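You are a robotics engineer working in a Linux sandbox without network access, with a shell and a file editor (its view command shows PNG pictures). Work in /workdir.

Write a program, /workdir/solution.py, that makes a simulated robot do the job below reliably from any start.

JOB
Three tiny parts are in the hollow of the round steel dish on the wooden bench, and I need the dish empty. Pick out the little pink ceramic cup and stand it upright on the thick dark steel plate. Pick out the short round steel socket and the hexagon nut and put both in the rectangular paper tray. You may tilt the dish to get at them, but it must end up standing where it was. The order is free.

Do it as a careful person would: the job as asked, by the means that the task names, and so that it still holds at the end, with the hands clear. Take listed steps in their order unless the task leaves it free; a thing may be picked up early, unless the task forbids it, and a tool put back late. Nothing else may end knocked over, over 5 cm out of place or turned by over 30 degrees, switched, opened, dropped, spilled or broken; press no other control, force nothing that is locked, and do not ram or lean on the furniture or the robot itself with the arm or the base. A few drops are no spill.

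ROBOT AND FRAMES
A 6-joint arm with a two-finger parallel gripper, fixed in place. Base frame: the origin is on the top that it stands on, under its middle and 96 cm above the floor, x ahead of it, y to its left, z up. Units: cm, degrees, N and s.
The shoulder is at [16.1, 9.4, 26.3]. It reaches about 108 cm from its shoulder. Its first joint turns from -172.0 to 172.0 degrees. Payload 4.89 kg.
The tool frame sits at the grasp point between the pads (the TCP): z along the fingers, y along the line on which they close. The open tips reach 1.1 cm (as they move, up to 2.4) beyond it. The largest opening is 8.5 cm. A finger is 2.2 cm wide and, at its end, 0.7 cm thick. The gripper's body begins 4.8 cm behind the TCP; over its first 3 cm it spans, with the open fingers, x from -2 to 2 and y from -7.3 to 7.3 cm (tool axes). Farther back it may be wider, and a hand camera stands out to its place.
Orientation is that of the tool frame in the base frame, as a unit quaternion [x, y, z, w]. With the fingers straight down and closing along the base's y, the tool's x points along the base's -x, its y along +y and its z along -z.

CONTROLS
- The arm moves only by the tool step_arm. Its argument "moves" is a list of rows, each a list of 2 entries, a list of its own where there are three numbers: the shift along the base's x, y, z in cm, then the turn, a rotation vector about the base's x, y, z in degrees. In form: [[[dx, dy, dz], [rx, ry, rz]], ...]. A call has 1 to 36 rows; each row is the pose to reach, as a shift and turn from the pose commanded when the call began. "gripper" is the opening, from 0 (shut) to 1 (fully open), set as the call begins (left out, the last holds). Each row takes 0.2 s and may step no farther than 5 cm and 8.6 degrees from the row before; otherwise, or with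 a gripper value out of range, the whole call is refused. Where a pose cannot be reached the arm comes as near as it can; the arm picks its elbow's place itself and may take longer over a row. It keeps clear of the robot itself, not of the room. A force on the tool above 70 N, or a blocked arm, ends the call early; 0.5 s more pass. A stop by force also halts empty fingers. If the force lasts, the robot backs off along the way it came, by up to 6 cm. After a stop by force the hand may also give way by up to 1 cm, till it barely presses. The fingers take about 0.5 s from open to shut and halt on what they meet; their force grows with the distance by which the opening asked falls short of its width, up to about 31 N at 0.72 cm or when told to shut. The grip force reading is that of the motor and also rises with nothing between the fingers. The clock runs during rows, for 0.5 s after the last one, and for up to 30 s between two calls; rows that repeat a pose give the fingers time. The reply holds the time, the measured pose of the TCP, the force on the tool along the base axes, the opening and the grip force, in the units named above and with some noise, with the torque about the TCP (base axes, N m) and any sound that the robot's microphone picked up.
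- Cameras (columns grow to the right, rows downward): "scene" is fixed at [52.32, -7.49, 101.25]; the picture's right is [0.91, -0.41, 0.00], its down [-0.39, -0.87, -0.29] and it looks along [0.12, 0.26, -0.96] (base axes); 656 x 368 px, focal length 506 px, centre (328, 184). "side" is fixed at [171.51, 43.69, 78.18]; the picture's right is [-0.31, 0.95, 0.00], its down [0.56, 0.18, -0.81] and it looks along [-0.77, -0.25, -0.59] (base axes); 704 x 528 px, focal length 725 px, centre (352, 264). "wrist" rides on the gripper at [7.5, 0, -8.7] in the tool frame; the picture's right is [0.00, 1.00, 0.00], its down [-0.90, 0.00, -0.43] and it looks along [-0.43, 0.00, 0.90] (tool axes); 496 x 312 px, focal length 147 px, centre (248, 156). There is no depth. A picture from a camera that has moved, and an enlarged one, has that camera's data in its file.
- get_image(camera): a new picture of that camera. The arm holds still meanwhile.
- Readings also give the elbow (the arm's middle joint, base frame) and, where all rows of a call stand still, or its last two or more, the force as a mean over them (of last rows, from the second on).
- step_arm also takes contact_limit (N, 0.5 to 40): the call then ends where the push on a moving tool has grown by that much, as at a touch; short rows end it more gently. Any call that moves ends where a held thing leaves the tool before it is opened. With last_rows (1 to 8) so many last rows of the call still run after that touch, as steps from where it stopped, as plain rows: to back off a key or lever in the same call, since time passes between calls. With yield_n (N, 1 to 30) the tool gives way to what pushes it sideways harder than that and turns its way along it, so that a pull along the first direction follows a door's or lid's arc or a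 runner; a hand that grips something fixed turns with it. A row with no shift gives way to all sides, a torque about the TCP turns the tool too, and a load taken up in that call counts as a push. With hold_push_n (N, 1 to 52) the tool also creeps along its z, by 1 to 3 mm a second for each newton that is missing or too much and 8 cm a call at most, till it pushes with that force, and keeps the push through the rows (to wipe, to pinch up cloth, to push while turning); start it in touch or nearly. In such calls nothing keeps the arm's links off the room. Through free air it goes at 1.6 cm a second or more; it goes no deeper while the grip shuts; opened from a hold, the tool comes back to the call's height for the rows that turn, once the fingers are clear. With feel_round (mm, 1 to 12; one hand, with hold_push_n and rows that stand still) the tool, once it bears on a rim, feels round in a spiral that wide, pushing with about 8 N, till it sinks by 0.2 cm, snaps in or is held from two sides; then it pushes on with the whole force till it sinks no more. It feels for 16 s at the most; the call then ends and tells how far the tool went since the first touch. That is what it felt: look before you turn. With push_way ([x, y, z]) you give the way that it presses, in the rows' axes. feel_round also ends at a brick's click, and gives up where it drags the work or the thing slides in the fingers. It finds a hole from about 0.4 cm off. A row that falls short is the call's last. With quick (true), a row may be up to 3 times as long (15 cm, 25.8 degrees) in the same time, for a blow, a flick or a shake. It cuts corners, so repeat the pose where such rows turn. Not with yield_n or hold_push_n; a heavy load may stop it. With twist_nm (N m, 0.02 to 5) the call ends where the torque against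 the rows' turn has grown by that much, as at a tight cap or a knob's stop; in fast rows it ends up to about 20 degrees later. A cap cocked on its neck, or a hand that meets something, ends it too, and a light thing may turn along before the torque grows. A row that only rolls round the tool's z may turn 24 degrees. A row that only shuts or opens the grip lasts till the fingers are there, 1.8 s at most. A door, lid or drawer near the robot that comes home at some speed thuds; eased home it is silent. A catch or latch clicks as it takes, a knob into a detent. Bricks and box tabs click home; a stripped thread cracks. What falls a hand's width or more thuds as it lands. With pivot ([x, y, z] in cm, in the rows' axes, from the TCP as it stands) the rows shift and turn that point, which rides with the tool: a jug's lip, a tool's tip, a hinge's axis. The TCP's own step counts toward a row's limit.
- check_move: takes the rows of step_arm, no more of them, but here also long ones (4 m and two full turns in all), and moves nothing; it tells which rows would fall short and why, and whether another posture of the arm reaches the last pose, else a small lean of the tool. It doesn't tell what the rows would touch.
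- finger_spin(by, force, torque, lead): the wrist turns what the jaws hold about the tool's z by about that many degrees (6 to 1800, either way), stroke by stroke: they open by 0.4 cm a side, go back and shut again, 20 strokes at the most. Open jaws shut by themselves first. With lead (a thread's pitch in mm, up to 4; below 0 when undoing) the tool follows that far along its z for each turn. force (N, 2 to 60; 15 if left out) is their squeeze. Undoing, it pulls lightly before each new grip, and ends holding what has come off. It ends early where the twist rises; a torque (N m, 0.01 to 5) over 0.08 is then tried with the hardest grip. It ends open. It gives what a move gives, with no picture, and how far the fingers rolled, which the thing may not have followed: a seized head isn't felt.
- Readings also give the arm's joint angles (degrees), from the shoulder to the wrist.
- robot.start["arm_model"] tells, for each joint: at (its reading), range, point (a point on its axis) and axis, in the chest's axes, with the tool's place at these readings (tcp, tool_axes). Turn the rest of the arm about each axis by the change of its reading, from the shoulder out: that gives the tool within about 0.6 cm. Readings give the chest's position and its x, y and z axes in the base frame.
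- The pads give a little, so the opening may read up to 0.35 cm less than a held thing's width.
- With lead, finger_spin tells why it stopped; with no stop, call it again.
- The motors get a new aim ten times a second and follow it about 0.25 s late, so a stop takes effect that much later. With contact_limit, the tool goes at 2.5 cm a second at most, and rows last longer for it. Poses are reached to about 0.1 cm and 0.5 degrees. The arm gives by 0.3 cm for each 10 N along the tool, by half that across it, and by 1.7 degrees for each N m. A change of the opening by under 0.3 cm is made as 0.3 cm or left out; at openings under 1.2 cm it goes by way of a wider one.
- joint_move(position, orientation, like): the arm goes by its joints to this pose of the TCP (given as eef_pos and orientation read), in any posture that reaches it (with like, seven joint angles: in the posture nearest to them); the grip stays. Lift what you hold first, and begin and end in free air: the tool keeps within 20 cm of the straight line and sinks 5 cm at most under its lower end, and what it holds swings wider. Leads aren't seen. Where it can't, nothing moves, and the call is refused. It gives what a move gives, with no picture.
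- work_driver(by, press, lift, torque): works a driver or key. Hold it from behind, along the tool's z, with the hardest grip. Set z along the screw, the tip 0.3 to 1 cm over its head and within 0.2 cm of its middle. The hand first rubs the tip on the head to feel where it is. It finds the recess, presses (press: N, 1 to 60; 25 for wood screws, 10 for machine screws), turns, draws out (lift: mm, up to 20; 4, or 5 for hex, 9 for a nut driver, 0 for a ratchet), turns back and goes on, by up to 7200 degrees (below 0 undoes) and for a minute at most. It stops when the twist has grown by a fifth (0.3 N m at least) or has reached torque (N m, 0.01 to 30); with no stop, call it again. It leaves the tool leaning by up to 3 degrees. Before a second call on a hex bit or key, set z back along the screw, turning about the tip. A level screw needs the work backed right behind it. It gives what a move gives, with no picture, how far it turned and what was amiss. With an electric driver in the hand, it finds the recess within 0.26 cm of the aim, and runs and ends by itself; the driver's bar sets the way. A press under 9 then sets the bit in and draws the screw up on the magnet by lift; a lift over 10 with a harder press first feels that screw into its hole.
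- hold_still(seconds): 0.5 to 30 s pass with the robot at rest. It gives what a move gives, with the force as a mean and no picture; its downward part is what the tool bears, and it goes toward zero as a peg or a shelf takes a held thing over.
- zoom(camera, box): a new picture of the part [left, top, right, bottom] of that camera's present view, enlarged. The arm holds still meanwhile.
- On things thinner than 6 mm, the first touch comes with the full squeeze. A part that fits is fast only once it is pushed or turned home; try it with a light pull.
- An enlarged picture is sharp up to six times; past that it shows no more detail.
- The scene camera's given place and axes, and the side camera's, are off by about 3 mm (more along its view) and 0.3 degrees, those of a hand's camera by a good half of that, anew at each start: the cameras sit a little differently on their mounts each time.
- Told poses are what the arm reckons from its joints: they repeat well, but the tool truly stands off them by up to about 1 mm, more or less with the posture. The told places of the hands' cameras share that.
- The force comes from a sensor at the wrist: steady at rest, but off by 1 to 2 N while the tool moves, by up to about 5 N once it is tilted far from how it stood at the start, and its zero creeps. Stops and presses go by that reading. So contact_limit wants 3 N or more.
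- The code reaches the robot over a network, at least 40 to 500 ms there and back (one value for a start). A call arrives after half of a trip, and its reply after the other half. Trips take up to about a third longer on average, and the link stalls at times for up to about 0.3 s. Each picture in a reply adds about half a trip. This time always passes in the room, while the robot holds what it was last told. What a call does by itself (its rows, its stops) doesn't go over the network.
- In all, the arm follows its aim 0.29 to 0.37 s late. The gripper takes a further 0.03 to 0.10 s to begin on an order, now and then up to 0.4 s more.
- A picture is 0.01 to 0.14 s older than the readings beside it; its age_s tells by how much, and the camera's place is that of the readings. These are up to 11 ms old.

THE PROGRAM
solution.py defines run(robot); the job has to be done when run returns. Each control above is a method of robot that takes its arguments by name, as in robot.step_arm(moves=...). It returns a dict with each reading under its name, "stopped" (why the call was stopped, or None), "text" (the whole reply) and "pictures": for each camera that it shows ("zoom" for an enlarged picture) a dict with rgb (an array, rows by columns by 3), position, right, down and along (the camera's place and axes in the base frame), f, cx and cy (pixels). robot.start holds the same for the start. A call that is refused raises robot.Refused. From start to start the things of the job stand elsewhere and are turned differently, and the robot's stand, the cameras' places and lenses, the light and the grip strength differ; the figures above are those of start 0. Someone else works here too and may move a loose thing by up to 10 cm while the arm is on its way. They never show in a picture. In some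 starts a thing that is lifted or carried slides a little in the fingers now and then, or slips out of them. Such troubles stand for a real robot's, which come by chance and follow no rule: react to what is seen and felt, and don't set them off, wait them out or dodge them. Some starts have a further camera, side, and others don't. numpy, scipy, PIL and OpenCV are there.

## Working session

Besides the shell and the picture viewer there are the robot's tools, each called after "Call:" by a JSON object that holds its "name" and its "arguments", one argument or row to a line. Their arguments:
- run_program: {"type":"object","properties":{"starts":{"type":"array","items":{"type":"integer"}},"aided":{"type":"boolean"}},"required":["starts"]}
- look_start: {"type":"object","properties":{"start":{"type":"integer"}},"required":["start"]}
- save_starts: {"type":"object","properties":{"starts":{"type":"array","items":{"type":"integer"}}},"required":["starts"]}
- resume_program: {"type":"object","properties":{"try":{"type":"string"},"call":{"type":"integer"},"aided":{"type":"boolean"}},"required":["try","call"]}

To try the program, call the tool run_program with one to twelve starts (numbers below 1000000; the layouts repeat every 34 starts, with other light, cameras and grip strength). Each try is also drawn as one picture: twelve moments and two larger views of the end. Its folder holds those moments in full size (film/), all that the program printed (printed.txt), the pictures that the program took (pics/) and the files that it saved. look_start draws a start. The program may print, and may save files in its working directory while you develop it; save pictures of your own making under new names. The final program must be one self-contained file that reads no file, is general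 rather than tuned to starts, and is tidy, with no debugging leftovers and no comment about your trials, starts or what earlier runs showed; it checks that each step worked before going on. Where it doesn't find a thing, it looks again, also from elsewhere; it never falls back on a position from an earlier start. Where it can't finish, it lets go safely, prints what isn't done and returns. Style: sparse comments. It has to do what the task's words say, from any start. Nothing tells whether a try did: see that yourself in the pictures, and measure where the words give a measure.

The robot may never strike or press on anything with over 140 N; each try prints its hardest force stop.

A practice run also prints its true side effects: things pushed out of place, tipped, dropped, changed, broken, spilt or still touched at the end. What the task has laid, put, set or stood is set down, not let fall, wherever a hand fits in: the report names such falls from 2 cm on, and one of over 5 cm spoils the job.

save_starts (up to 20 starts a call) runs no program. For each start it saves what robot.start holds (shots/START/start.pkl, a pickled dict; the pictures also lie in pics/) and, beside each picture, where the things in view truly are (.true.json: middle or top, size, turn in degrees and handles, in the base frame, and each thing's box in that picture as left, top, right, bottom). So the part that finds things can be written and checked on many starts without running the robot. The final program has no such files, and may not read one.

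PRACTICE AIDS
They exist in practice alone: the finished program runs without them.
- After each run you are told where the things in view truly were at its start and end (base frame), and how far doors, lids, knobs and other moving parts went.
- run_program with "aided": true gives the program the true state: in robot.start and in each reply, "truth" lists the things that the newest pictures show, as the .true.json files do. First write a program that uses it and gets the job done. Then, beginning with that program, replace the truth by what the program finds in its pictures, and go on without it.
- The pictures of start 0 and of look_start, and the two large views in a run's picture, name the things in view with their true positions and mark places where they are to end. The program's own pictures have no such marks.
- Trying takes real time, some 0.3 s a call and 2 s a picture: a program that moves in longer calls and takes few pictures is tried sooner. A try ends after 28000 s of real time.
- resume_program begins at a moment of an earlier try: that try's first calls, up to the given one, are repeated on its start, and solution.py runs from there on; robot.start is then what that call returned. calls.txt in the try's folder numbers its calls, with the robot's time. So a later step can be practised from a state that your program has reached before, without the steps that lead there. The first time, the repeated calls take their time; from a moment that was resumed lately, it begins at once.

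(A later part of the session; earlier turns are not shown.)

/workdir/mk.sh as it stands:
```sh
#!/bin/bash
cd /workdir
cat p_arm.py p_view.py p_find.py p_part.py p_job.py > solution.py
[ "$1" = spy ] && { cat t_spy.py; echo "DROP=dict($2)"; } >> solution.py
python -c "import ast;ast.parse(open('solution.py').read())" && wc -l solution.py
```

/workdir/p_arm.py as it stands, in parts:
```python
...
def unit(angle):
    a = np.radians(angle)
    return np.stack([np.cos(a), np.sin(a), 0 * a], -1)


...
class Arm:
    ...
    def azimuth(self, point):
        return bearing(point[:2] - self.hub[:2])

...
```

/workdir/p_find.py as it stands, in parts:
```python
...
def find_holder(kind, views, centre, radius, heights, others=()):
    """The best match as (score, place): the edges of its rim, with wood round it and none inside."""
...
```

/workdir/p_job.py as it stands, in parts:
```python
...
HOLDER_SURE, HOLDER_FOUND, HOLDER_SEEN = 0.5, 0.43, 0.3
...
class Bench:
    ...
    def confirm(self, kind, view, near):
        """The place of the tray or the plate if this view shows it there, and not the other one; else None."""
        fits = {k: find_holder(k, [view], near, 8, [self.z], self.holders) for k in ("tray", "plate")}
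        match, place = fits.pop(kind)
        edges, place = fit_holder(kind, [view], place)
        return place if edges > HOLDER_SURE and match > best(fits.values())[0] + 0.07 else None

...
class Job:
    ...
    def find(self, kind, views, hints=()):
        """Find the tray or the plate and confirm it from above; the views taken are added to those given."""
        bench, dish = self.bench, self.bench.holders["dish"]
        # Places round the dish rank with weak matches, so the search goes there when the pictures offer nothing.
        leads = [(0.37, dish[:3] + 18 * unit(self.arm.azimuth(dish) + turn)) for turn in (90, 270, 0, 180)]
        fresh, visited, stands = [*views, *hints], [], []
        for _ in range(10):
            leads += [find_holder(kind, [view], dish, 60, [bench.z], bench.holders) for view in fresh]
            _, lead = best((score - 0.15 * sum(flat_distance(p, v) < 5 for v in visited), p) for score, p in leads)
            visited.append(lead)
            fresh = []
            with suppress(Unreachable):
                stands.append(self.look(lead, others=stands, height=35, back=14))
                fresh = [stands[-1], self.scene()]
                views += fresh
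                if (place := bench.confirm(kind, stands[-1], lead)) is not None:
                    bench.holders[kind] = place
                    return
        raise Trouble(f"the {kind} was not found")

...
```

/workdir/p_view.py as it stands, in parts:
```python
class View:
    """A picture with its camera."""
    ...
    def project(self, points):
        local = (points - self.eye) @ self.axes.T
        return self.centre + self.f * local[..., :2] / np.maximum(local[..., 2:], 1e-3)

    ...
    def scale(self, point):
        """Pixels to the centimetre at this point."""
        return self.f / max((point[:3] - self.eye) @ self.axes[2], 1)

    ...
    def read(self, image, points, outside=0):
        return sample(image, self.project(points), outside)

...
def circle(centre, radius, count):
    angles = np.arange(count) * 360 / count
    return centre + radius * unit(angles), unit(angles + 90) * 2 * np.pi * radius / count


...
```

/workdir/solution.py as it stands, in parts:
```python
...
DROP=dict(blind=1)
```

Call:
{"name": "run_program", "arguments": {
  "starts": [1102,1106,1092,1111,1118,1097],
  "aided": true
}}

```text
start 1102: the program ran to its end; ended at 88 s after 91 calls; force stops 0; side effects: none; picture: runs/030_start1102/film.png
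truly, at the start (base frame, cm): ceramic nozzle middle [22.0, -26.4, 3.8], turned -90.0 degrees; thick steel plate middle [31.2, -50.4, 0.6], turned 67.0 degrees; socket middle [20.0, -32.4, 2.8], turned -90.0 degrees; paper tray middle [31.8, 1.1, 2.5], turned -180.0 degrees; nut middle [17.0, -27.4, 1.8], turned -90.0 degrees
truly, at the end (base frame, cm): ceramic nozzle middle [22.0, -26.4, 3.8], turned -90.0 degrees; thick steel plate middle [31.2, -50.4, 0.6], turned 67.0 degrees; socket middle [20.0, -32.4, 2.8], turned -90.0 degrees; paper tray middle [31.8, 1.1, 2.5], turned -180.0 degrees; nut middle [17.0, -27.4, 1.8], turned -90.0 degrees; steel parts dish middle [20.0, -29.4, 2.1], turned -90.0 degrees
tray looks 9 None
Stopped: the tray was not found.
Not in place: cup, socket, nut.

start 1106: the program ran to its end; ended at 294 s after 164 calls; force stops 0; side effects: none; picture: runs/030_start1106/film.png
truly, at the start (base frame, cm): ceramic nozzle middle [61.2, -17.0, 3.8], turned -180.0 degrees; thick steel plate middle [19.4, -27.6, 0.6], turned -161.0 degrees; socket middle [55.2, -15.0, 2.8], turned -180.0 degrees; paper tray middle [78.5, -15.0, 2.5], turned -28.0 degrees; nut middle [60.2, -12.0, 1.8], turned -180.0 degrees; measuring jug middle [23.3, -10.6, 7.3], turned 0.0 degrees
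truly, at the end (base frame, cm): ceramic nozzle middle [20.3, -29.9, 3.6], turned 171.0 degrees; thick steel plate middle [19.4, -27.6, 0.6], turned -161.0 degrees; socket middle [77.6, -16.7, 1.8], turned -58.0 degrees; paper tray middle [78.5, -15.0, 2.5], turned -28.0 degrees; nut middle [79.3, -13.3, 0.8], turned -178.0 degrees; steel parts dish middle [58.2, -15.0, 2.1], turned 180.0 degrees
truly, parts that move: right fitting bench drawer slides from 0 (shut) to 385 (open) mm: 0 at the start, 0 to 0 on the way, 0 at the end
tray looks 2 [78.41, -14.76, 0.11, 151.71]
plate looks 5 [19.34, -27.45, 0.11, 18.63]
MOVED socket [55.2, -15.0, 2.8] -> [60.4, -17.6, 2.8] tilt 0 in pick/approach tcp [55.13, -14.99, 10.64]
The socket: it is not seen where it was.
Done.

start 1092: the program ran to its end; ended at 284 s after 145 calls; force stops 0; side effects: none; picture: runs/030_start1092/film.png
truly, at the start (base frame, cm): ceramic nozzle middle [72.0, 0.3, -4.2], turned 0.0 degrees; thick steel plate middle [109.6, 11.5, -7.4], turned 40.0 degrees; socket middle [78.0, -1.7, -5.2], turned 0.0 degrees; paper tray middle [49.0, -14.0, -5.5], turned 157.0 degrees; nut middle [73.0, -4.7, -6.2], turned 0.0 degrees; steel parts dish middle [75.0, -1.7, -5.9], turned 0.0 degrees
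truly, at the end (base frame, cm): ceramic nozzle middle [105.7, 11.6, -4.4], turned 38.0 degrees; thick steel plate middle [109.6, 11.5, -7.4], turned 40.0 degrees; socket middle [49.5, -12.3, -6.2], turned 70.0 degrees; paper tray middle [49.0, -14.0, -5.5], turned 157.0 degrees; nut middle [48.3, -15.7, -7.2], turned 8.0 degrees; steel parts dish middle [75.0, -1.7, -5.9], turned 0.0 degrees
truly, parts that move: right fitting bench drawer slides from 0 (shut) to 385 (open) mm: 0 at the start, 0 to 0 on the way, 0 at the end
tray looks 5 [48.73, -14.09, -7.98, 157.67]
plate looks 2 [109.58, 11.61, -7.98, 39.56]
Done.

start 1111: the program ran to its end; ended at 90 s after 51 calls; force stops 0; side effects: none; picture: runs/030_start1111/film.png
truly, at the start (base frame, cm): ceramic nozzle middle [43.3, -12.2, 3.8], turned -45.0 degrees; thick steel plate middle [45.5, -37.2, 0.6], turned -151.0 degrees; socket middle [46.2, -17.9, 2.8], turned -45.0 degrees; paper tray middle [30.6, 10.6, 2.5], turned 120.0 degrees; nut middle [40.5, -16.5, 1.8], turned -45.0 degrees; steel parts dish middle [44.1, -15.7, 2.1], turned -45.0 degrees; measuring jug middle [65.7, -43.6, 7.3], turned 135.0 degrees; right fitting bench drawer middle [33.5, -12.8, -13.9], slid to 0.0 (shut 0.0, open 38.5)
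truly, at the end (base frame, cm): ceramic nozzle middle [43.3, -12.2, 3.8], turned -45.0 degrees; thick steel plate middle [45.5, -37.2, 0.6], turned -151.0 degrees; socket middle [46.2, -17.9, 2.8], turned -45.0 degrees; paper tray middle [30.6, 10.6, 2.5], turned 120.0 degrees; nut middle [40.5, -16.5, 1.8], turned -45.0 degrees; steel parts dish middle [44.1, -15.7, 2.1], turned -45.0 degrees; right fitting bench drawer middle [33.5, -12.8, -13.9], slid to 0.0 (shut 0.0, open 38.5)
truly, parts that move: right fitting bench drawer slides from 0 (shut) to 385 (open) mm: 0 at the start, 0 to 0 on the way, 0 at the end
tray looks 10 None
Stopped: the tray was not found.
Not in place: cup, socket, nut.

start 1118: the program ran to its end; ended at 249 s after 154 calls; force stops 0; side effects: none; picture: runs/030_start1118/film.png
truly, at the start (base frame, cm): ceramic nozzle middle [22.0, -35.5, 3.8], turned -90.0 degrees; thick steel plate middle [30.3, -62.8, 0.6], turned -115.0 degrees; socket middle [20.0, -41.5, 2.8], turned -90.0 degrees; paper tray middle [23.8, -19.1, 2.5], turned 165.0 degrees; nut middle [17.0, -36.5, 1.8], turned -90.0 degrees; bench grinder plug middle [-23.3, -87.0, 22.0], turned 90.0 degrees; bench grinder cord middle [-16.9, -95.4, 4.0]; measuring jug middle [15.6, -73.5, 7.3], turned 90.0 degrees; bench grinder wheels middle [5.6, -110.0, 12.5], turned to 0.0 degrees (shut 0.0, open 180.0)
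truly, at the end (base frame, cm): ceramic nozzle middle [32.5, -63.8, 3.6], turned -37.0 degrees; thick steel plate middle [30.3, -62.8, 0.6], turned -115.0 degrees; socket middle [23.1, -20.5, 1.8], turned -121.0 degrees; paper tray middle [23.8, -19.1, 2.5], turned 165.0 degrees; nut middle [24.1, -17.3, 0.8], turned -163.0 degrees; steel parts dish middle [20.0, -38.5, 2.1], turned -90.0 degrees; right fitting bench drawer middle [14.6, -32.8, -13.9], slid to 0.0 (shut 0.0, open 38.5)
truly, parts that move: bench grinder wheels turns from 0 (shut) to 180 (open) degrees: 0 at the start, 0 to 0 on the way, 0 at the end; right fitting bench drawer slides from 0 (shut) to 385 (open) mm: 0 at the start, 0 to 0 on the way, 0 at the end
tray looks 5 [23.55, -18.88, 0.06, 166.19]
plate looks 2 [30.24, -62.7, 0.06, 64.44]
Done.

start 1097: the program ran to its end; ended at 77 s after 40 calls; force stops 0; side effects: none; picture: runs/030_start1097/film.png
truly, at the start (base frame, cm): ceramic nozzle middle [82.3, 12.0, -4.2], turned 0.0 degrees; thick steel plate middle [109.5, 18.1, -7.4], turned -177.0 degrees; socket middle [88.3, 10.0, -5.2], turned 0.0 degrees; paper tray middle [47.9, -5.2, -5.5], turned 126.0 degrees; nut middle [83.3, 7.0, -6.2], turned 0.0 degrees
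truly, at the end (base frame, cm): ceramic nozzle middle [82.3, 12.0, -4.2], turned 0.0 degrees; thick steel plate middle [109.5, 18.1, -7.4], turned -177.0 degrees; socket middle [88.3, 10.0, -5.2], turned 0.0 degrees; paper tray middle [47.9, -5.2, -5.5], turned 126.0 degrees; nut middle [83.3, 7.0, -6.2], turned 0.0 degrees; steel parts dish middle [85.3, 10.0, -5.9], turned 0.0 degrees; measuring jug middle [120.3, 5.6, -0.7], turned 180.0 degrees
tray looks 10 None
Stopped: the tray was not found.
Not in place: cup, socket, nut.
```

```bash
cd /workdir && for s in 1102 1111 1097; do echo == $s; grep "> best\|> confirm\|> approach\|fit_holder" runs/030_start$s/trace.txt | tail -n +6 | sed 's/  */ /g' | cut -c1-80 | awk '/best/{if(l)print l; l=$0; next}{l=l" |"$0}END{print l}' | sed 's/> //g; s/[0-9.]*s |/|/g' | cut -c1-200; done
```

```text
== 1102
 best [0.37, [36.2, -21.64, 0.12]] | approach [29.72, -21.91, 28.85, -35.64, 10.0, 0.0] | fit_holder ['tray'] [0.28, [40.23, -22.02, 0.12, 90.03]] | confirm ['tray'] None 0.6s
 best [0.37, [3.67, -37.06, 0.12]] | approach [7.99, -32.22, 28.85, -93.61, 10.0, 0.0] | fit_holder ['tray'] [0.14, [8.83, -32.21, 0.12, 106.8]] | confirm ['tray'] None 0.9s
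 best [0.37, [27.65, -45.62, 0.12]] | approach [21.85, -42.72, 28.85, -64.63, 10.0, 0.0] | fit_holder ['tray'] [0.42, [30.72, -48.38, 0.12, 67.47]] | confirm ['tray'] None 0.6s
 best [0.37, [12.22, -13.09, 0.12]] | approach [12.42, -12.44, 28.17, -64.63, 0.0, -24.0] | fit_holder ['tray'] [0.32, [8.98, -19.84, 0.12, -0.01]] | confirm ['tray'] None 0.7s
 best [0.26, [10.47, -18.28, 0.12, 89.35]] | approach [4.71, -19.17, 27.61, -76.29, 0.0, -12.0] | fit_holder ['tray'] [0.33, [10.45, -18.53, 0.12, -0.82]] | confirm ['tray'] None 0.8s
 best [0.22, [36.2, -21.64, 0.12]] | approach [34.38, -15.41, 28.85, -35.64, 10.0, 0.0] | fit_holder ['tray'] [0.25, [40.96, -19.82, 0.12, 90.29]] | confirm ['tray'] None 0.6s
 best [0.22, [3.67, -37.06, 0.12]] | approach [-0.07, -32.84, 30.51, -93.61, 20.0, 0.0] | fit_holder ['tray'] [0.15, [-1.08, -31.27, 0.12, 88.86]] | confirm ['tray'] None 0.8s
 best [0.22, [27.65, -45.62, 0.12]] | approach None 1.0s
 best [0.22, [12.22, -13.09, 0.12]] | approach [14.37, -4.87, 33.17, -64.63, 0.0, -24.0] | fit_holder ['tray'] [0.41, [9.99, -18.73, 0.12, 89.26]] | confirm ['tray'] None 0.9s
 best [0.16, [9.98, -18.74, 0.12, 89.19]] | approach [15.03, -23.29, 27.42, -78.05, 0.0, 0.0] | fit_holder ['tray'] [0.37, [10.44, -16.16, 0.12, 90.23]] | confirm ['tray'] None 0.9s
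== 1111
 best [0.66, [44.02, -15.84, 0.11, 0.0]] 0.3s
 best [0.37, [50.94, 0.77, 0.11]] | approach [45.91, -3.31, 28.84, 0.99, 10.0, 0.0] | fit_holder ['tray'] [0.3, [51.32, 5.94, 0.11, 135.87]] | confirm ['tray'] None 0.8s
 best [0.37, [37.1, -32.46, 0.11]] | approach [36.45, -26.01, 28.84, -46.23, 10.0, 0.0] | fit_holder ['tray'] [0.36, [43.61, -36.37, 0.11, 28.84]] | confirm ['tray'] None 0.9s
 best [0.37, [60.63, -22.77, 0.11]] | approach [54.39, -24.49, 28.84, -22.62, 10.0, 0.0] | fit_holder ['tray'] [0.26, [60.18, -18.05, 0.11, 134.81]] | confirm ['tray'] None 0.8s
 best [0.37, [27.4, -8.92, 0.11]] | approach [23.51, -4.92, 29.03, -22.62, 10.0, -12.0] | fit_holder ['tray'] [0.29, [19.9, -7.65, 0.11, 89.43]] | confirm ['tray'] None 0.9s
 best [0.41, [42.52, -32.39, 0.11, 32.28]] | approach [44.8, -29.07, 27.41, -41.57, 0.0, 0.0] | fit_holder ['tray'] [0.32, [43.85, -35.41, 0.11, 30.36]] | confirm ['tray'] None 0.7s
 best [0.26, [42.52, -32.39, 0.11, 32.28]] | approach [39.5, -35.05, 27.41, -41.57, 0.0, 0.0] | fit_holder ['tray'] [0.32, [43.17, -36.13, 0.11, 30.27]] | confirm ['tray'] None 0.8s
 best [0.22, [50.94, 0.77, 0.11]] | approach [45.77, 4.68, 28.84, 0.99, 10.0, 0.0] | fit_holder ['tray'] [0.26, [58.16, 0.32, 0.11, 136.03]] | confirm ['tray'] None 0.7s
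 best [0.22, [37.1, -32.46, 0.11]] | approach [30.68, -31.54, 28.84, -46.23, 10.0, 0.0] | fit_holder ['tray'] [0.38, [42.93, -37.06, 0.11, 28.92]] | confirm ['tray'] None 0.6s
 best [0.22, [60.63, -22.77, 0.11]] | approach [57.46, -17.11, 28.84, -22.62, 10.0, 0.0] | fit_holder ['tray'] [0.3, [58.28, -14.57, 0.11, 135.2]] | confirm ['tray'] None 0.9s
 best [0.22, [27.4, -8.92, 0.11]] | approach [25.4, -12.42, 27.41, -22.62, 0.0, 0.0] | fit_holder ['tray'] [0.28, [19.83, -6.65, 0.11, 89.9]] | confirm ['tray'] None 0.8s
== 1097
 best [0.37, [83.02, 27.77, -7.99]] | approach [79.58, 22.28, 20.74, 19.83, 10.0, 0.0] | fit_holder ['tray'] [0.27, [76.88, 31.19, -7.99, 0.35]] | confirm ['tray'] None 0.6s
 best [0.37, [87.49, -7.95, -7.99]] | approach [82.8, -3.47, 20.74, -5.56, 10.0, 0.0] | fit_holder ['tray'] [0.14, [81.14, -10.18, -7.99, 178.73]] | confirm ['tray'] None 0.8s
 best [0.37, [104.76, 14.49, -7.99, 1.44]] | approach [101.41, 9.95, 22.4, 8.35, 20.0, 0.0] | fit_holder ['tray'] [0.41, [106.88, 15.99, -7.99, 1.84]] | confirm ['tray'] None 0.7s
 best [0.37, [67.4, 7.68, -7.99]] | approach [62.83, 3.07, 20.74, 7.14, 10.0, 0.0] | fit_holder ['tray'] [0.12, [68.93, 4.41, -7.99, 10.07]] | confirm ['tray'] None 0.8s
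 best [0.22, [103.43, 15.09, -7.99, 4.02]] | approach [97.78, 18.26, 20.74, 8.81, 10.0, 0.0] | fit_holder ['tray'] [0.4, [106.6, 17.05, -7.99, 2.98]] | confirm ['tray'] None 0.7s
 best [0.22, [83.02, 27.77, -7.99]] | approach [76.86, 29.8, 20.74, 19.83, 10.0, 0.0] | fit_holder ['tray'] [0.25, [88.02, 32.32, -7.99, 0.66]] | confirm ['tray'] None 0.8s
 best [0.22, [87.49, -7.95, -7.99]] | approach [82.03, -11.44, 20.74, -5.56, 10.0, 0.0] | fit_holder ['tray'] [0.16, [81.48, -11.33, -7.99, 179.57]] | confirm ['tray'] None 0.7s
 best [0.22, [67.4, 7.68, -7.99]] | approach [61.84, 11.01, 20.74, 7.14, 10.0, 0.0] | fit_holder ['tray'] [0.13, [67.9, 13.27, -7.99, 167.22]] | confirm ['tray'] None 0.7s
 best [0.15, [104.14, 19.69, -7.99, 3.08]] | approach [98.47, 27.73, 22.4, 11.35, 20.0, 0.0] | fit_holder ['tray'] [0.41, [106.48, 19.86, -7.99, 2.42]] | confirm ['tray'] None 0.8s
 best [0.21, [106.49, 19.83, -7.99, 2.38]] | approach [92.0, 21.05, 22.4, 11.17, 20.0, 0.0] | fit_holder ['tray'] [0.39, [105.8, 17.2, -7.99, 4.03]] | confirm ['tray'] None 0.8s
```

```bash
cd /workdir && python - <<'E'
def rep(f,a,b):
    s=open(f).read(); assert s.count(a)==1,(f,a); open(f,'w').write(s.replace(a,b))
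rep('p_job.py','''        # Places round the dish rank with weak matches, so the search goes there when the pictures offer nothing.
        leads = [(0.37, dish[:3] + 18 * unit(self.arm.azimuth(dish) + turn)) for turn in (90, 270, 0, 180)]
        fresh, visited, stands = [*views, *hints], [], []
        for _ in range(10):
''','''        # A fan of places in front of the arm ranks above weak matches and below good ones.
        leads = [(HOLDER_FOUND, self.arm.hub + radius * unit(self.arm.azimuth(dish) + turn))
                 for radius, turn in ((38, 0), (38, 40), (38, -40), (65, 0), (65, 25), (65, -25))]
        fresh, visited, stands = [*views, *hints], [], []
        for _ in range(12):
''')
rep('p_job.py','fits = {k: find_holder(k, [view], near, 8,','fits = {k: find_holder(k, [view], near, 8,')
E
./mk.sh spy "blind=1"
```

```text
1319 solution.py
```

Call:
{"name": "run_program", "arguments": {
  "starts": [1102,1111,1097,1140,1152,1143],
  "aided": true
}}

```text
start 1102: the program ran to its end; ended at 295 s after 278 calls; force stops 0; side effects: none; picture: runs/031_start1102/film.png
truly, at the start (base frame, cm): ceramic nozzle middle [22.0, -26.4, 3.8], turned -90.0 degrees; thick steel plate middle [31.2, -50.4, 0.6], turned 67.0 degrees; socket middle [20.0, -32.4, 2.8], turned -90.0 degrees; paper tray middle [31.8, 1.1, 2.5], turned -180.0 degrees; nut middle [17.0, -27.4, 1.8], turned -90.0 degrees
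truly, at the end (base frame, cm): ceramic nozzle middle [33.4, -51.3, 3.6], turned -31.0 degrees; thick steel plate middle [31.2, -50.4, 0.6], turned 67.0 degrees; socket middle [33.6, 1.3, 1.8], turned -86.0 degrees; paper tray middle [31.8, 1.1, 2.5], turned -180.0 degrees; nut middle [29.3, -0.6, 0.8], turned -148.0 degrees; steel parts dish middle [20.0, -29.4, 2.1], turned -90.0 degrees
tray looks 4 [31.5, 1.23, 0.13, 1.51]
plate looks 2 [31.18, -50.31, 0.13, 66.34]
MOVED socket [20.0, -32.4, 2.8] -> [22.5, -30.7, 2.8] tilt 0 in pick/approach tcp [19.98, -32.34, 10.66]
The socket: it is not seen where it was.
Done.

start 1111: the program ran to its end; ended at 236 s after 142 calls; force stops 0; side effects: none; picture: runs/031_start1111/film.png
truly, at the start (base frame, cm): ceramic nozzle middle [43.3, -12.2, 3.8], turned -45.0 degrees; thick steel plate middle [45.5, -37.2, 0.6], turned -151.0 degrees; socket middle [46.2, -17.9, 2.8], turned -45.0 degrees; paper tray middle [30.6, 10.6, 2.5], turned 120.0 degrees; nut middle [40.5, -16.5, 1.8], turned -45.0 degrees; steel parts dish middle [44.1, -15.7, 2.1], turned -45.0 degrees; measuring jug middle [65.7, -43.6, 7.3], turned 135.0 degrees; right fitting bench drawer middle [33.5, -12.8, -13.9], slid to 0.0 (shut 0.0, open 38.5)
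truly, at the end (base frame, cm): ceramic nozzle middle [46.8, -39.4, 3.6], turned -9.0 degrees; thick steel plate middle [45.5, -37.2, 0.6], turned -151.0 degrees; socket middle [31.6, 11.3, 1.8], turned 15.0 degrees; paper tray middle [30.6, 10.6, 2.5], turned 120.0 degrees; nut middle [28.8, 9.7, 0.8], turned -31.0 degrees; steel parts dish middle [44.1, -15.7, 2.1], turned -45.0 degrees; right fitting bench drawer middle [33.5, -12.8, -13.9], slid to 0.0 (shut 0.0, open 38.5)
truly, parts that move: right fitting bench drawer slides from 0 (shut) to 385 (open) mm: 0 at the start, 0 to 0 on the way, 0 at the end; left fitting bench drawer slides from 0 (shut) to 385 (open) mm: 0 at the start, 0 to 0 on the way, 0 at the end
tray looks 3 [30.31, 10.44, 0.12, 120.07]
plate looks 2 [45.54, -37.21, 0.12, 29.16]
Done.

start 1097: the program ran to its end; ended at 225 s after 140 calls; force stops 0; side effects: none; picture: runs/031_start1097/film.png
truly, at the start (base frame, cm): ceramic nozzle middle [82.3, 12.0, -4.2], turned 0.0 degrees; thick steel plate middle [109.5, 18.1, -7.4], turned -177.0 degrees; socket middle [88.3, 10.0, -5.2], turned 0.0 degrees; paper tray middle [47.9, -5.2, -5.5], turned 126.0 degrees; nut middle [83.3, 7.0, -6.2], turned 0.0 degrees
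truly, at the end (base frame, cm): ceramic nozzle middle [105.2, 15.2, -4.4], turned 39.0 degrees; thick steel plate middle [109.5, 18.1, -7.4], turned -177.0 degrees; socket middle [49.1, -4.0, -6.2], turned 26.0 degrees; paper tray middle [47.9, -5.2, -5.5], turned 126.0 degrees; nut middle [46.4, -6.2, -7.2], turned -23.0 degrees; steel parts dish middle [85.3, 10.0, -5.9], turned 0.0 degrees
tray looks 1 [47.58, -5.11, -7.98, 126.03]
plate looks 4 [109.55, 17.94, -7.98, 2.6]
Done.

start 1140: the program ran to its end; ended at 250 s after 145 calls; force stops 0; side effects: none; picture: runs/031_start1140/film.png
truly, at the start (base frame, cm): ceramic nozzle middle [61.2, -17.0, 3.8], turned -180.0 degrees; thick steel plate middle [19.4, -27.6, 0.6], turned -161.0 degrees; socket middle [55.2, -15.0, 2.8], turned -180.0 degrees; paper tray middle [78.5, -15.0, 2.5], turned -28.0 degrees; nut middle [60.2, -12.0, 1.8], turned -180.0 degrees; measuring jug middle [23.3, -10.6, 7.3], turned 0.0 degrees; bench grinder plug middle [-12.0, 28.3, 22.0], turned 0.0 degrees
truly, at the end (base frame, cm): ceramic nozzle middle [18.8, -30.7, 3.6], turned 144.0 degrees; thick steel plate middle [19.4, -27.6, 0.6], turned -161.0 degrees; socket middle [79.3, -13.6, 1.8], turned -103.0 degrees; paper tray middle [78.5, -15.0, 2.5], turned -28.0 degrees; nut middle [77.8, -16.4, 0.8], turned -178.0 degrees; steel parts dish middle [58.2, -15.0, 2.1], turned -180.0 degrees
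tray looks 2 [78.3, -14.65, 0.05, 151.62]
plate looks 3 [19.46, -27.64, 0.05, 18.73]
Done.

start 1152: the program ran to its end; ended at 206 s after 133 calls; force stops 0; side effects: none; picture: runs/031_start1152/film.png
truly, at the start (base frame, cm): ceramic nozzle middle [22.0, -35.5, 3.8], turned -90.0 degrees; thick steel plate middle [30.3, -62.8, 0.6], turned -115.0 degrees; socket middle [20.0, -41.5, 2.8], turned -90.0 degrees; paper tray middle [23.8, -19.1, 2.5], turned 165.0 degrees; nut middle [17.0, -36.5, 1.8], turned -90.0 degrees; steel parts dish middle [20.0, -38.5, 2.1], turned -90.0 degrees
truly, at the end (base frame, cm): ceramic nozzle middle [32.6, -63.9, 3.6], turned -37.0 degrees; thick steel plate middle [30.3, -62.8, 0.6], turned -115.0 degrees; socket middle [23.1, -20.7, 1.8], turned -121.0 degrees; paper tray middle [23.8, -19.1, 2.5], turned 165.0 degrees; nut middle [24.2, -17.2, 0.8], turned -164.0 degrees; steel parts dish middle [20.0, -38.5, 2.1], turned -90.0 degrees; right fitting bench drawer middle [14.6, -32.8, -13.9], slid to 0.0 (shut 0.0, open 38.5)
truly, parts that move: right fitting bench drawer slides from 0 (shut) to 385 (open) mm: 0 at the start, 0 to 0 on the way, 0 at the end; left fitting bench drawer slides from 0 (shut) to 385 (open) mm: 0 at the start, 0 to 0 on the way, 0 at the end
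tray looks 1 [23.61, -19.15, 0.06, -13.65]
plate looks 2 [30.35, -62.82, 0.06, 64.8]
Done.

start 1143: the program ran to its end; ended at 241 s after 152 calls; force stops 0; side effects: none; picture: runs/031_start1143/film.png
truly, at the start (base frame, cm): ceramic nozzle middle [77.2, 22.0, -4.2], turned 0.0 degrees; thick steel plate middle [103.6, 31.4, -7.4], turned -39.0 degrees; socket middle [83.2, 20.0, -5.2], turned 0.0 degrees; paper tray middle [72.0, 1.4, -5.5], turned 94.0 degrees; nut middle [78.2, 17.0, -6.2], turned 0.0 degrees
truly, at the end (base frame, cm): ceramic nozzle middle [101.8, 29.0, -4.4], turned 47.0 degrees; thick steel plate middle [103.6, 31.4, -7.4], turned -39.0 degrees; socket middle [70.1, 1.2, -6.2], turned -12.0 degrees; paper tray middle [72.0, 1.4, -5.5], turned 94.0 degrees; nut middle [73.7, 1.5, -7.2], turned -57.0 degrees; steel parts dish middle [80.2, 20.0, -5.9], turned 0.0 degrees; right fitting bench drawer middle [82.8, 14.6, -21.9], slid to 0.0 (shut 0.0, open 38.5); measuring jug middle [115.1, 15.6, -0.7], turned 180.0 degrees
truly, parts that move: right fitting bench drawer slides from 0 (shut) to 385 (open) mm: 0 at the start, 0 to 0 on the way, 0 at the end
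tray looks 3 [71.69, 1.29, -7.96, 93.62]
plate looks 4 [103.63, 31.4, -7.96, 140.98]
Done.
```

```bash
cd /workdir && grep "check_move short" runs/031_start1102/trace.txt | cut -c1-150 | awk '{print $3}' | uniq -c; grep -m3 "check_move short" runs/031_start1102/trace.txt | cut -c1-250;  grep -B1 -A3 -m1 "check_move short" runs/031_start1102/trace.txt | cut -c1-150; for d in runs/02[67]*; do echo -n "$(grep -c 'check_move short' $d/trace.txt) "; done; cat >> t_spy.py <<'E'
_fd=Job.find_dish
def _fd2(self):
    if DROP.get('nodish'):
        p=self.robot.start['pictures']['scene']; v=View(p); c=next(np.array(t['centre']) for t in self.robot.start['truth'] if t['name']=='socket' or t['name']=='nut')
        p['rgb']=cv2.circle(np.array(p['rgb']),tuple(map(int,v.project(c))),int(14*v.scale(c)),(70,70,72),-1)
    return _fd(self)
Job.find_dish=_fd2
E
```

```text
    122 survey/_find2/find/look/approach/can_pass
  check_move short survey/_find2/find/look/approach/can_pass would fall short: row 12, 13, 14, 15, 16 (row 12: the arm would meet the robot's body; short by 0.5 cm and 1.0 degrees; no clear posture reaches the l
  check_move short survey/_find2/find/look/approach/can_pass would fall short: row 10, 11, 12, 13, 14, 15, 16 (row 10: the arm would meet the robot's body; short by 1.8 cm and 3.0 degrees; no clear posture reach
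  check_move short survey/_find2/find/look/approach/can_pass would fall short: row 1, 2, 3, 4, 5, 6, 7, 8, 9 (row 1: the arm would meet the robot's body; short by 3.1 cm and 4.0 degrees; another posture of the a
   > best  [0.43, [-3.59, -36.76, 0.0]] 0.0s
  check_move short survey/_find2/find/look/approach/can_pass would fall short: row 12, 13, 14, 15, 16 (row 12: the arm would meet the robot's body; sh
  check_move short survey/_find2/find/look/approach/can_pass would fall short: row 10, 11, 12, 13, 14, 15, 16 (row 10: the arm would meet the robot's 
20 31.1 survey/_find2/find/look/approach [1.34, -33.9, 30.56] [-105.   20.    0.] [-1.5, -0.1, 0.5] 8.53    
   > approach  [1.28, -33.92, 30.52, -104.64, 20.0, 0.0] 0.1s
0 0 0 0 0 0 0 0 0 0 0 0 0 0 2 0 0 0 0 0 0 0 0 0 
```

```bash
cd /workdir && cat mk.sh && wc -l p_*.py t_spy.py solution.py && cat t_spy.py
```

```text
#!/bin/bash
cd /workdir
cat p_arm.py p_view.py p_find.py p_part.py p_job.py > solution.py
[ "$1" = spy ] && { cat t_spy.py; echo "DROP=dict($2)"; } >> solution.py
python -c "import ast;ast.parse(open('solution.py').read())" && wc -l solution.py
   174 p_arm.py
   155 p_find.py
   671 p_job.py
   124 p_part.py
   120 p_part_old.py
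   116 p_view.py
    85 t_spy.py
  1319 solution.py
  2764 total


import pickle,sys,time,traceback
LOG=[];OUT=open('trace.txt','w')
NAME={'cup':'ceramic nozzle','socket':'socket','nut':'nut'}
def log(*a): print(*a,file=OUT,flush=True)
def both(*a): log(*a); print(*a)
class Spy:
    def __init__(s,r): s.r=r; s.start=r.start; s.Refused=r.Refused; s.T={t['name']:t for t in r.start.get('truth',[])}; s.rel=None; s.job=None; s.n=0; s.rng=np.random.default_rng(int(r.start['pictures']['scene']['rgb'].sum()))
    def __getattr__(s,n):
        def f(**kw):
            fr=sys._getframe(1); tag=[]
            while fr and fr.f_code.co_name not in ('work','transfer'): tag.append(fr.f_code.co_name); fr=fr.f_back
            tag='/'.join(t for t in tag[::-1] if t not in ('g','go','reach','move','rest','picture')); held=s.job.hold and NAME[s.job.hold.kind]
            r=None
            if n=='step_arm' and held and DROP.get(s.job.hold.kind) and tag.startswith('put/approach') and len(kw['moves'])>4:
                DROP[s.job.hold.kind]-=1; M=kw['moves']; k=int(s.rng.integers(1,len(M)-1)); both('DROP',held,k,len(M))
                s.r.step_arm(moves=M[:k]); p0,r0=np.array(M[k-1][0]),Rotation.from_rotvec(M[k-1][1],degrees=True)
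                s.r.step_arm(moves=[[(np.array(m[0])-p0).tolist(),(Rotation.from_rotvec(m[1],degrees=True)*r0.inv()).as_rotvec(degrees=True).tolist()] for m in M[k:k+3]],gripper=(s.job.hold.width+.5)/8.5)
                r=s.r.step_arm(moves=[[[0,0,0],[0,0,0]]]*6,gripper=0); r['stopped']='dropped'
            if r is None: r=getattr(s.r,n)(**kw)
            s.n+=1
            if n=='check_move':
                if 'fall short' in r['text']: log('  check_move short',tag,r['text'][:150].replace('\n',' '))
                return r
            for t in r.get('truth',[]):
                o=s.T.get(t['name'])
                if o and 'size' in t and t['name']!=held and np.linalg.norm(np.array(o['centre'])-t['centre'])>.4:
                    m=f"MOVED {t['name']} {o['centre']} -> {t['centre']} tilt {t['tilt']} in {tag} tcp {r.get('eef_pos')}"; log(m); print(m[:120])
                s.T[t['name']]=t
            if n=='step_arm':
                rel=None
                if held and held in s.T:
                    rel=Rotation.from_quat(r['orientation']).inv().apply(np.array(s.T[held]['centre'])-r['eef_pos']).round(2)
                    if s.rel is not None and 'grip' not in tag and np.linalg.norm(rel-s.rel)>.35: both('SLIDE',held,tag,s.rel,rel,'at',s.T[held]['centre'],'tilt',s.T[held]['tilt'],'w',r['grip_width'])
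                s.rel=rel
                extra=[l for l in r['text'].split('\n')[11:] if 'chest' not in l and 'joints allow' not in l and 'stopped' not in l]
                ang=(Rotation.from_matrix(Rotation.from_quat(r['orientation']).as_matrix()*[-1,1,-1]).as_euler('ZYX',degrees=True)*[1,-1,1]).round()
                log(s.n,r['time'],tag,r['eef_pos'],ang,r['force'],r['grip_width'],(r['stopped'] or '')[:90],extra or '',rel if rel is not None else '',s.T[held]['tilt'] if held in s.T else '')
                if any(w in r['text'] for w in ('blocked','leant','thud')): print('!!',tag,r['stopped'],extra)
            if r.get('pictures'):
                log(s.n,'pic',len(LOG),tag); LOG.append(dict(tag=tag,pics=r['pictures'],truth=dict(s.T),pose=s.job.arm.pose,width=s.job.arm.width,err=s.job.lens_error,hold=s.job.hold and dict(vars(s.job.hold)),z=s.job.bench.z))
            return r
        return f
def _short(r):
    if isinstance(r,Part): return f'{r.kind}({r.score:.2f} {r.foot.round(2)} y{r.yaw:.0f} {"L" if r.lying else "U"})'
    if isinstance(r,dict): return {k:_short(v) for k,v in r.items()}
    if isinstance(r,(tuple,list)): return [_short(v) for v in r]
    if isinstance(r,np.ndarray): return r.round(2).tolist()
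    return round(float(r),2) if isinstance(r,(float,np.floating)) else r if isinstance(r,(str,bool,type(None))) else '.'
def _logged(f,name,only=None):
    def g(*a,**k):
        t=time.process_time(); r=f(*a,**k)
        if not only or sys._getframe(1).f_code.co_name in only: log('   >',name,[x for x in a if isinstance(x,str)] or '',_short(r),'%.1fs'%(time.process_time()-t))
        return r
    return g
Bench.new_spots=_logged(Bench.new_spots,'new_spots')
for _n in ('find_jug','lens_error','find_bench','candidates'): globals()[_n]=_logged(globals()[_n],_n)
fit_part=_logged(fit_part,'fit_part',('close_in',)); best=_logged(best,'best',('track','find_dish','find','measure_hold')); fit_holder=_logged(fit_holder,'fit_holder',('confirm',))
Bench.confirm=_logged(Bench.confirm,'confirm')
for _n in ('track','inspect','approach','measure_hold','scan'): setattr(Job,_n,_logged(getattr(Job,_n),_n))
_init=Job.__init__
def _init2(self,robot): robot.job=self; _init(self,robot)
Job.__init__=_init2
_run=run
def run(robot):
    try: _run(Spy(robot))
    except Exception: print(traceback.format_exc()[-900:])
    finally: pickle.dump(LOG,open('log.pkl','wb')); OUT.close()
_find=Job.find
def _find2(self,kind,views,hints=()):
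    if not DROP.get('blind'): return _find(self,kind,views,hints)
    def blank():
        p=dict(self.robot.start['pictures']['scene']); p['rgb']=p['rgb']*0+120; v=View(p); v.blank=1; return v
    self.scene=blank; tmp=[]
    try: _find(self,kind,tmp)
    finally: del self.scene; views+=[v for v in tmp if not hasattr(v,'blank')]; print(kind,'looks',len(tmp)//2,_short(self.bench.holders.get(kind)))
Job.find=_find2
_fd=Job.find_dish
def _fd2(self):
    if DROP.get('nodish'):
        p=self.robot.start['pictures']['scene']; v=View(p); c=next(np.array(t['centre']) for t in self.robot.start['truth'] if t['name']=='socket' or t['name']=='nut')
        p['rgb']=cv2.circle(np.array(p['rgb']),tuple(map(int,v.project(c))),int(14*v.scale(c)),(70,70,72),-1)
    return _fd(self)
Job.find_dish=_fd2
```

```bash
cd /workdir && cat p_arm.py p_view.py
```

```text
"""Empty the steel dish: the cup upright onto the plate, the socket and the nut into the paper tray."""
import itertools
from contextlib import suppress
from dataclasses import dataclass
from functools import cache, cached_property

import cv2
import numpy as np
from scipy import ndimage, optimize
from scipy.spatial.transform import Rotation

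UP = np.array([0.0, 0.0, 1.0])
FULL_OPEN = 8.5
TIP = 2.4
LENS = np.array([7.5, 0.0, -8.7])
# Joint, distance along its axis, radius.
JOINT_BALLS = [(2, -1, 6.5), (2, 15, 6.5), (3, 2.8, 4.5), (4, 0, 6.5), (5, -10, 6.5)]


class Trouble(Exception):
    """A step that did not work."""


class Unreachable(Trouble):
    """The arm has no way to a place."""


def wrap(angle, period=360):
    return (angle + period / 2) % period - period / 2


def unit(angle):
    a = np.radians(angle)
    return np.stack([np.cos(a), np.sin(a), 0 * a], -1)


def bearing(v):
    return np.degrees(np.arctan2(v[1], v[0]))


def flat_distance(a, b):
    return np.hypot(a[0] - b[0], a[1] - b[1])


def tool_axes(angles):
    """Angles are heading, pitch and roll; at zero the fingers point down."""
    return Rotation.from_euler("ZYX", np.multiply(angles, [1, -1, 1]), degrees=True).as_matrix() * [-1, 1, -1]


def raised(pose, z):
    return np.r_[pose[:2], z, pose[3:]]


def shifted(pose, shift):
    return pose + np.r_[shift, 0, 0, 0]


class Arm:
    """Kinematics and moves. A pose is x, y, z, heading, pitch, roll."""

    def __init__(self, robot):
        self.robot, self.state = robot, robot.start
        model, chest = robot.start["arm_model"], np.array(robot.start["chest position"])
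        self.used = np.linalg.norm(model["axis"], axis=1) > 0.5
        self.at, self.limits, self.axes = (np.array(model[k])[self.used] for k in ("at", "range", "axis"))
        self.points = np.array(model["point"])[self.used] + chest
        self.tcp, self.tool = model["tcp"] + chest, np.array(model["tool_axes"]).T
        self.hub = self.points[0] * [1, 1, 0]

    @property
    def rotation(self):
        return Rotation.from_quat(self.state["orientation"]).as_matrix()

    @property
    def pose(self):
        angles = Rotation.from_matrix(self.rotation * [-1, 1, -1]).as_euler("ZYX", degrees=True)
        return np.r_[self.state["eef_pos"], angles * [1, -1, 1]]

    @property
    def width(self):
        return self.state["grip_width"]

    @property
    def blocked(self):
        return "blocked" in self.state["text"] or "leant on" in self.state["text"]

    def azimuth(self, point):
        return bearing(point[:2] - self.hub[:2])

    def forward(self, joints):
        turn, shift, points, axes = np.eye(3), np.zeros(3), [], []
        steps = Rotation.from_rotvec(self.axes * (joints - self.at)[:, None], degrees=True).as_matrix()
        for point, axis, step in zip(self.points, self.axes, steps):
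            points.append(turn @ point + shift)
            axes.append(turn @ axis)
            shift, turn = shift + turn @ (point - step @ point), turn @ step
        return turn @ self.tcp + shift, turn @ self.tool, np.array(points), np.array(axes)

    def links(self, pose):
        """Balls (centre, radius) round the joints at this pose, elbow up; None if it is out of reach."""
        base, goal = self.azimuth(pose) - 12, tool_axes(pose[3:])
        joints = np.array([base, 30, 90, 120, 90, wrap(base - pose[3])])
        for _ in range(25):
            tcp, tool, points, axes = self.forward(joints)
            error = np.r_[pose[:3] - tcp, 30 * Rotation.from_matrix(goal @ tool.T).as_rotvec()]
            if np.linalg.norm(error) < 0.03:
                if not (14 < joints[2] < 156.5 and abs(joints[5]) < 165):
                    return None
                return [(points[k] + along * axes[k], radius) for k, along, radius in JOINT_BALLS]
            jacobian = np.r_[np.cross(axes, tcp - points).T, 30 * axes.T]
            step = np.linalg.solve(jacobian.T @ jacobian + 2 * np.eye(6), jacobian.T @ error)
            joints = np.clip(joints + np.degrees(step * min(1, 0.5 / abs(step).max())), *self.limits.T)
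        return None

    def path(self, start, end, stride):
        """Poses along an arc round the first joint, eased at both ends."""
        a, b = (np.array([flat_distance(p, self.hub), self.azimuth(p), p[2],
                          wrap(p[3] - self.azimuth(p) + 12) - 12, p[4], p[5]]) for p in (start, end))
        d = b - a
        length = np.linalg.norm([d[0], np.radians(d[1]) * max(a[0], b[0]), d[2]])
        turn = np.linalg.norm([d[1] + d[3], d[4], d[5]])
        count = int(np.ceil(1.25 * max(length / stride, turn / 7, 0.1)))
        u = np.arange(1, count + 1) / count
        steps = a + d * (u - 0.04 * np.sin(2 * np.pi * u))[:, None]
        return [np.r_[self.hub + r * unit(az) + z * UP, az + h, p, q] for r, az, z, h, p, q in steps]

    def rows(self, poses):
        poses = np.array(poses)
        turns = Rotation.from_matrix(tool_axes(poses[:, 3:]) @ self.rotation.T).as_rotvec(degrees=True)
        return np.stack([poses[:, :3] - self.pose[:3], turns], 1).tolist()

    def can_pass(self, *poses):
        route = [p for a, b in zip((self.pose,) + poses, poses) for p in self.path(a, b, 12)]
        picks = np.unique(np.linspace(0, len(route) - 1, 36).round().astype(int))
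        try:
            return "fall short" not in self.robot.check_move(moves=self.rows([route[k] for k in picks]))["text"]
        except self.robot.Refused:
            return False

    def move(self, pose, stride=3.5, **options):
        """True if the move ran to its end."""
        route = self.path(self.pose, pose, stride)
        for k in range(0, len(route), 28):
            rows = self.rows(route[k:k + 28])
            self.state = self.robot.step_arm(moves=rows + rows[-1:], **options)
            if self.state["stopped"]:
                return False
            if "out of reach" in self.state["text"]:
                self.rest()
                return False
        return True

    def rest(self, **options):
        self.state = self.robot.step_arm(moves=[[[0, 0, 0], [0, 0, 0]]] * 2, **options)

    def grip(self, width):
        self.rest(gripper=float(np.clip(width / FULL_OPEN, 0, 1)))


@cache
def hand_points(width):
    """Points on the outline of the hand at this opening, in the tool frame."""
    a = width / 2
    back = np.sqrt(5.7 ** 2 - (a - 0.5) ** 2) - 5.7
    knuckle, outer = np.array([a + 3.4, -2.7 + back]), np.array([6.4 + 0.11 * width, -7.3])
    slabs = [(1.1, a + y, z + back) for y in (0, 0.7) for z in (2.3, 1.2, 0, -1.4)]
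    slabs += [(0.75, a + 1.4, z + back) for z in (1.75, 0.6, -0.8)]
    slabs += [(1.4, a + 1.6, -1.9 + back), (0.7, a + 3.0, -2.1 + back), (1.8, a + 1.3, -4), (2, 2, -4.8), (2, 4, -8)]
    slabs += [(0.8, *(knuckle + k * (outer - knuckle))) for k in (0, 0.25, 0.5, 0.75, 1)]
    points = [(i * x, j * y, z) for x, y, z in slabs for i in (-1, 0, 1) for j in (-1, 1)]
    points += [(x, y, z) for x, z in ((-5.5, -8.3), (-5.5, -12), (6.4, -9.4), (8.6, -8.4), (9.9, -10.7))
               for y in (-2, 0, 2)]
    points += [(*(r * unit(k)[:2]), z) for r, z in ((3.9, -10), (3.9, -15), (4.6, -21)) for k in range(0, 360, 45)]
    return np.array(points)


class View:
    """A picture with its camera."""

    def __init__(self, picture):
        self.rgb = np.asarray(picture["rgb"], np.float32)
        self.eye = np.array(picture["position"], float)
        self.axes = np.array([picture[k] for k in ("right", "down", "along")], float)
        self.f, self.centre = float(picture["f"]), np.array([picture["cx"], picture["cy"]]) - 0.5
        self.size = np.array(self.rgb.shape[1::-1])
        self.fields = {}

    def project(self, points):
        local = (points - self.eye) @ self.axes.T
        return self.centre + self.f * local[..., :2] / np.maximum(local[..., 2:], 1e-3)

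    def cast(self, pixels, z):
        rays = (np.asarray(pixels) - self.centre) / self.f @ self.axes[:2] + self.axes[2]
        return self.eye + rays * (z - self.eye[2]) / np.minimum(rays[..., 2:], -1e-3)

    def scale(self, point):
        """Pixels to the centimetre at this point."""
        return self.f / max((point[:3] - self.eye) @ self.axes[2], 1)

    def shows(self, points):
        pixels = self.project(points)
        return ((pixels >= 0) & (pixels <= self.size - 1)).all(-1)

    def read(self, image, points, outside=0):
        return sample(image, self.project(points), outside)

    @cached_property
    def tint(self):
        """Log brightness, warmth (red over blue) and rosiness (red and blue over green)."""
        r, g, b = np.log(cv2.GaussianBlur(self.rgb, (0, 0), 0.7) + 12).transpose(2, 0, 1)
        return np.dstack([(r + g + b) / 3, r - b, 0.6 * r + 0.4 * b - g])

    @cached_property
    def wood_tint(self):
        tint = self.tint.reshape(-1, 3)
        warm = tint[(tint[:, 1] > 0.2) & (tint[:, 0] > 4.2) & (tint[:, 2] < 0.15)]
        if len(warm) < 50:
            return np.array([5.0, 0.4, 0.03])
        return np.median(warm[warm[:, 1] > 0.7 * np.percentile(warm[:, 1], 90)], axis=0)

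    @cached_property
    def wood(self):
        """From 0 for grey, dark or coloured things to 1 for the bench top."""
        light, warmth, rose = (self.tint - self.wood_tint).transpose(2, 0, 1)
        cues = [(warmth + 0.24) / 0.14, (light + 1.0) / 0.3, (0.2 - rose) / 0.08]
        return np.clip(np.min(cues, axis=0), 0, 1).astype(np.float32)

    @cached_property
    def pink(self):
        return np.clip((self.tint[..., 2] - 0.06) / 0.08, 0, 1)

    def edges(self, blur):
        """Sharp edges as doubled angles, blurred by so many pixels."""
        blur = 0 if blur < 0.6 else 2 ** (round(2 * np.log2(blur)) / 2)
        if 0 not in self.fields:
            image = self.tint * np.float32([1, 1.5, 2.5])
            gx, gy = (cv2.Sobel(image, cv2.CV_32F, k, 1 - k) / 8 for k in (1, 0))
            energy = (gx * gx + gy * gy).sum(2)
            floor = 6 * np.percentile(energy, 30) + 1e-4
            field = np.dstack([(gx * gx - gy * gy).sum(2), (2 * gx * gy).sum(2)])
            self.fields[0] = field / (energy + 0.6 * cv2.GaussianBlur(energy, (0, 0), 3) + floor)[..., None]
        if blur not in self.fields:
            self.fields[blur] = cv2.GaussianBlur(self.fields[0], (0, 0), blur)
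        return self.fields[blur]

    def support(self, outline, blur):
        """How well edges of the picture follow outlines, given as points and strokes."""
        points, strokes = outline
        pixels = self.project(points)
        dx, dy = np.moveaxis(self.project(points + 0.01 * strokes) - pixels, -1, 0)
        field = sample(self.edges(blur * self.scale(points.reshape(-1, 3).mean(0))), pixels)
        length = np.hypot(dx, dy) + 1e-9
        return ((field[..., 0] * (dy * dy - dx * dx) - field[..., 1] * 2 * dx * dy) / length).sum(-1) / length.sum(-1)


def sample(image, pixels, outside=0):
    count = pixels.size // 2
    table = np.zeros((count // 256 + 1, 256, 2), np.float32)
    table.reshape(-1, 2)[:count] = np.clip(pixels, -9, 9999).reshape(-1, 2)
    values = cv2.remap(image, table, None, cv2.INTER_LINEAR, borderValue=(outside,) * 3)
    return values.reshape(256 * len(table), -1)[:count].reshape(pixels.shape[:-1] + image.shape[2:])


def grid(centre, half, step):
    x, y = (np.arange(-h, h + step / 2, step) for h in np.broadcast_to(half, 2))
    return centre + np.stack(np.broadcast_arrays(x[None], y[:, None], 0.0), -1)


def joined(outlines):
    return tuple(np.concatenate(column, -2) for column in zip(*outlines))


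def circle(centre, radius, count):
    angles = np.arange(count) * 360 / count
    return centre + radius * unit(angles), unit(angles + 90) * 2 * np.pi * radius / count


def line(a, b, count):
    stroke = np.subtract(b, a) / count
    points = np.linspace(a + stroke / 2, b - stroke / 2, count, axis=-2)
    return points, np.broadcast_to(stroke[..., None, :], points.shape)


def rectangle(centre, yaw, half, corner):
    sides = []
    for k in range(4):
        middle = centre + half[k % 2] * unit(yaw + 90 * k)
        reach = (half[1 - k % 2] - corner) * unit(yaw + 90 * k + 90)
        sides.append(line(middle - reach, middle + reach, int(6 * half[1 - k % 2])))
    return joined(sides)
```

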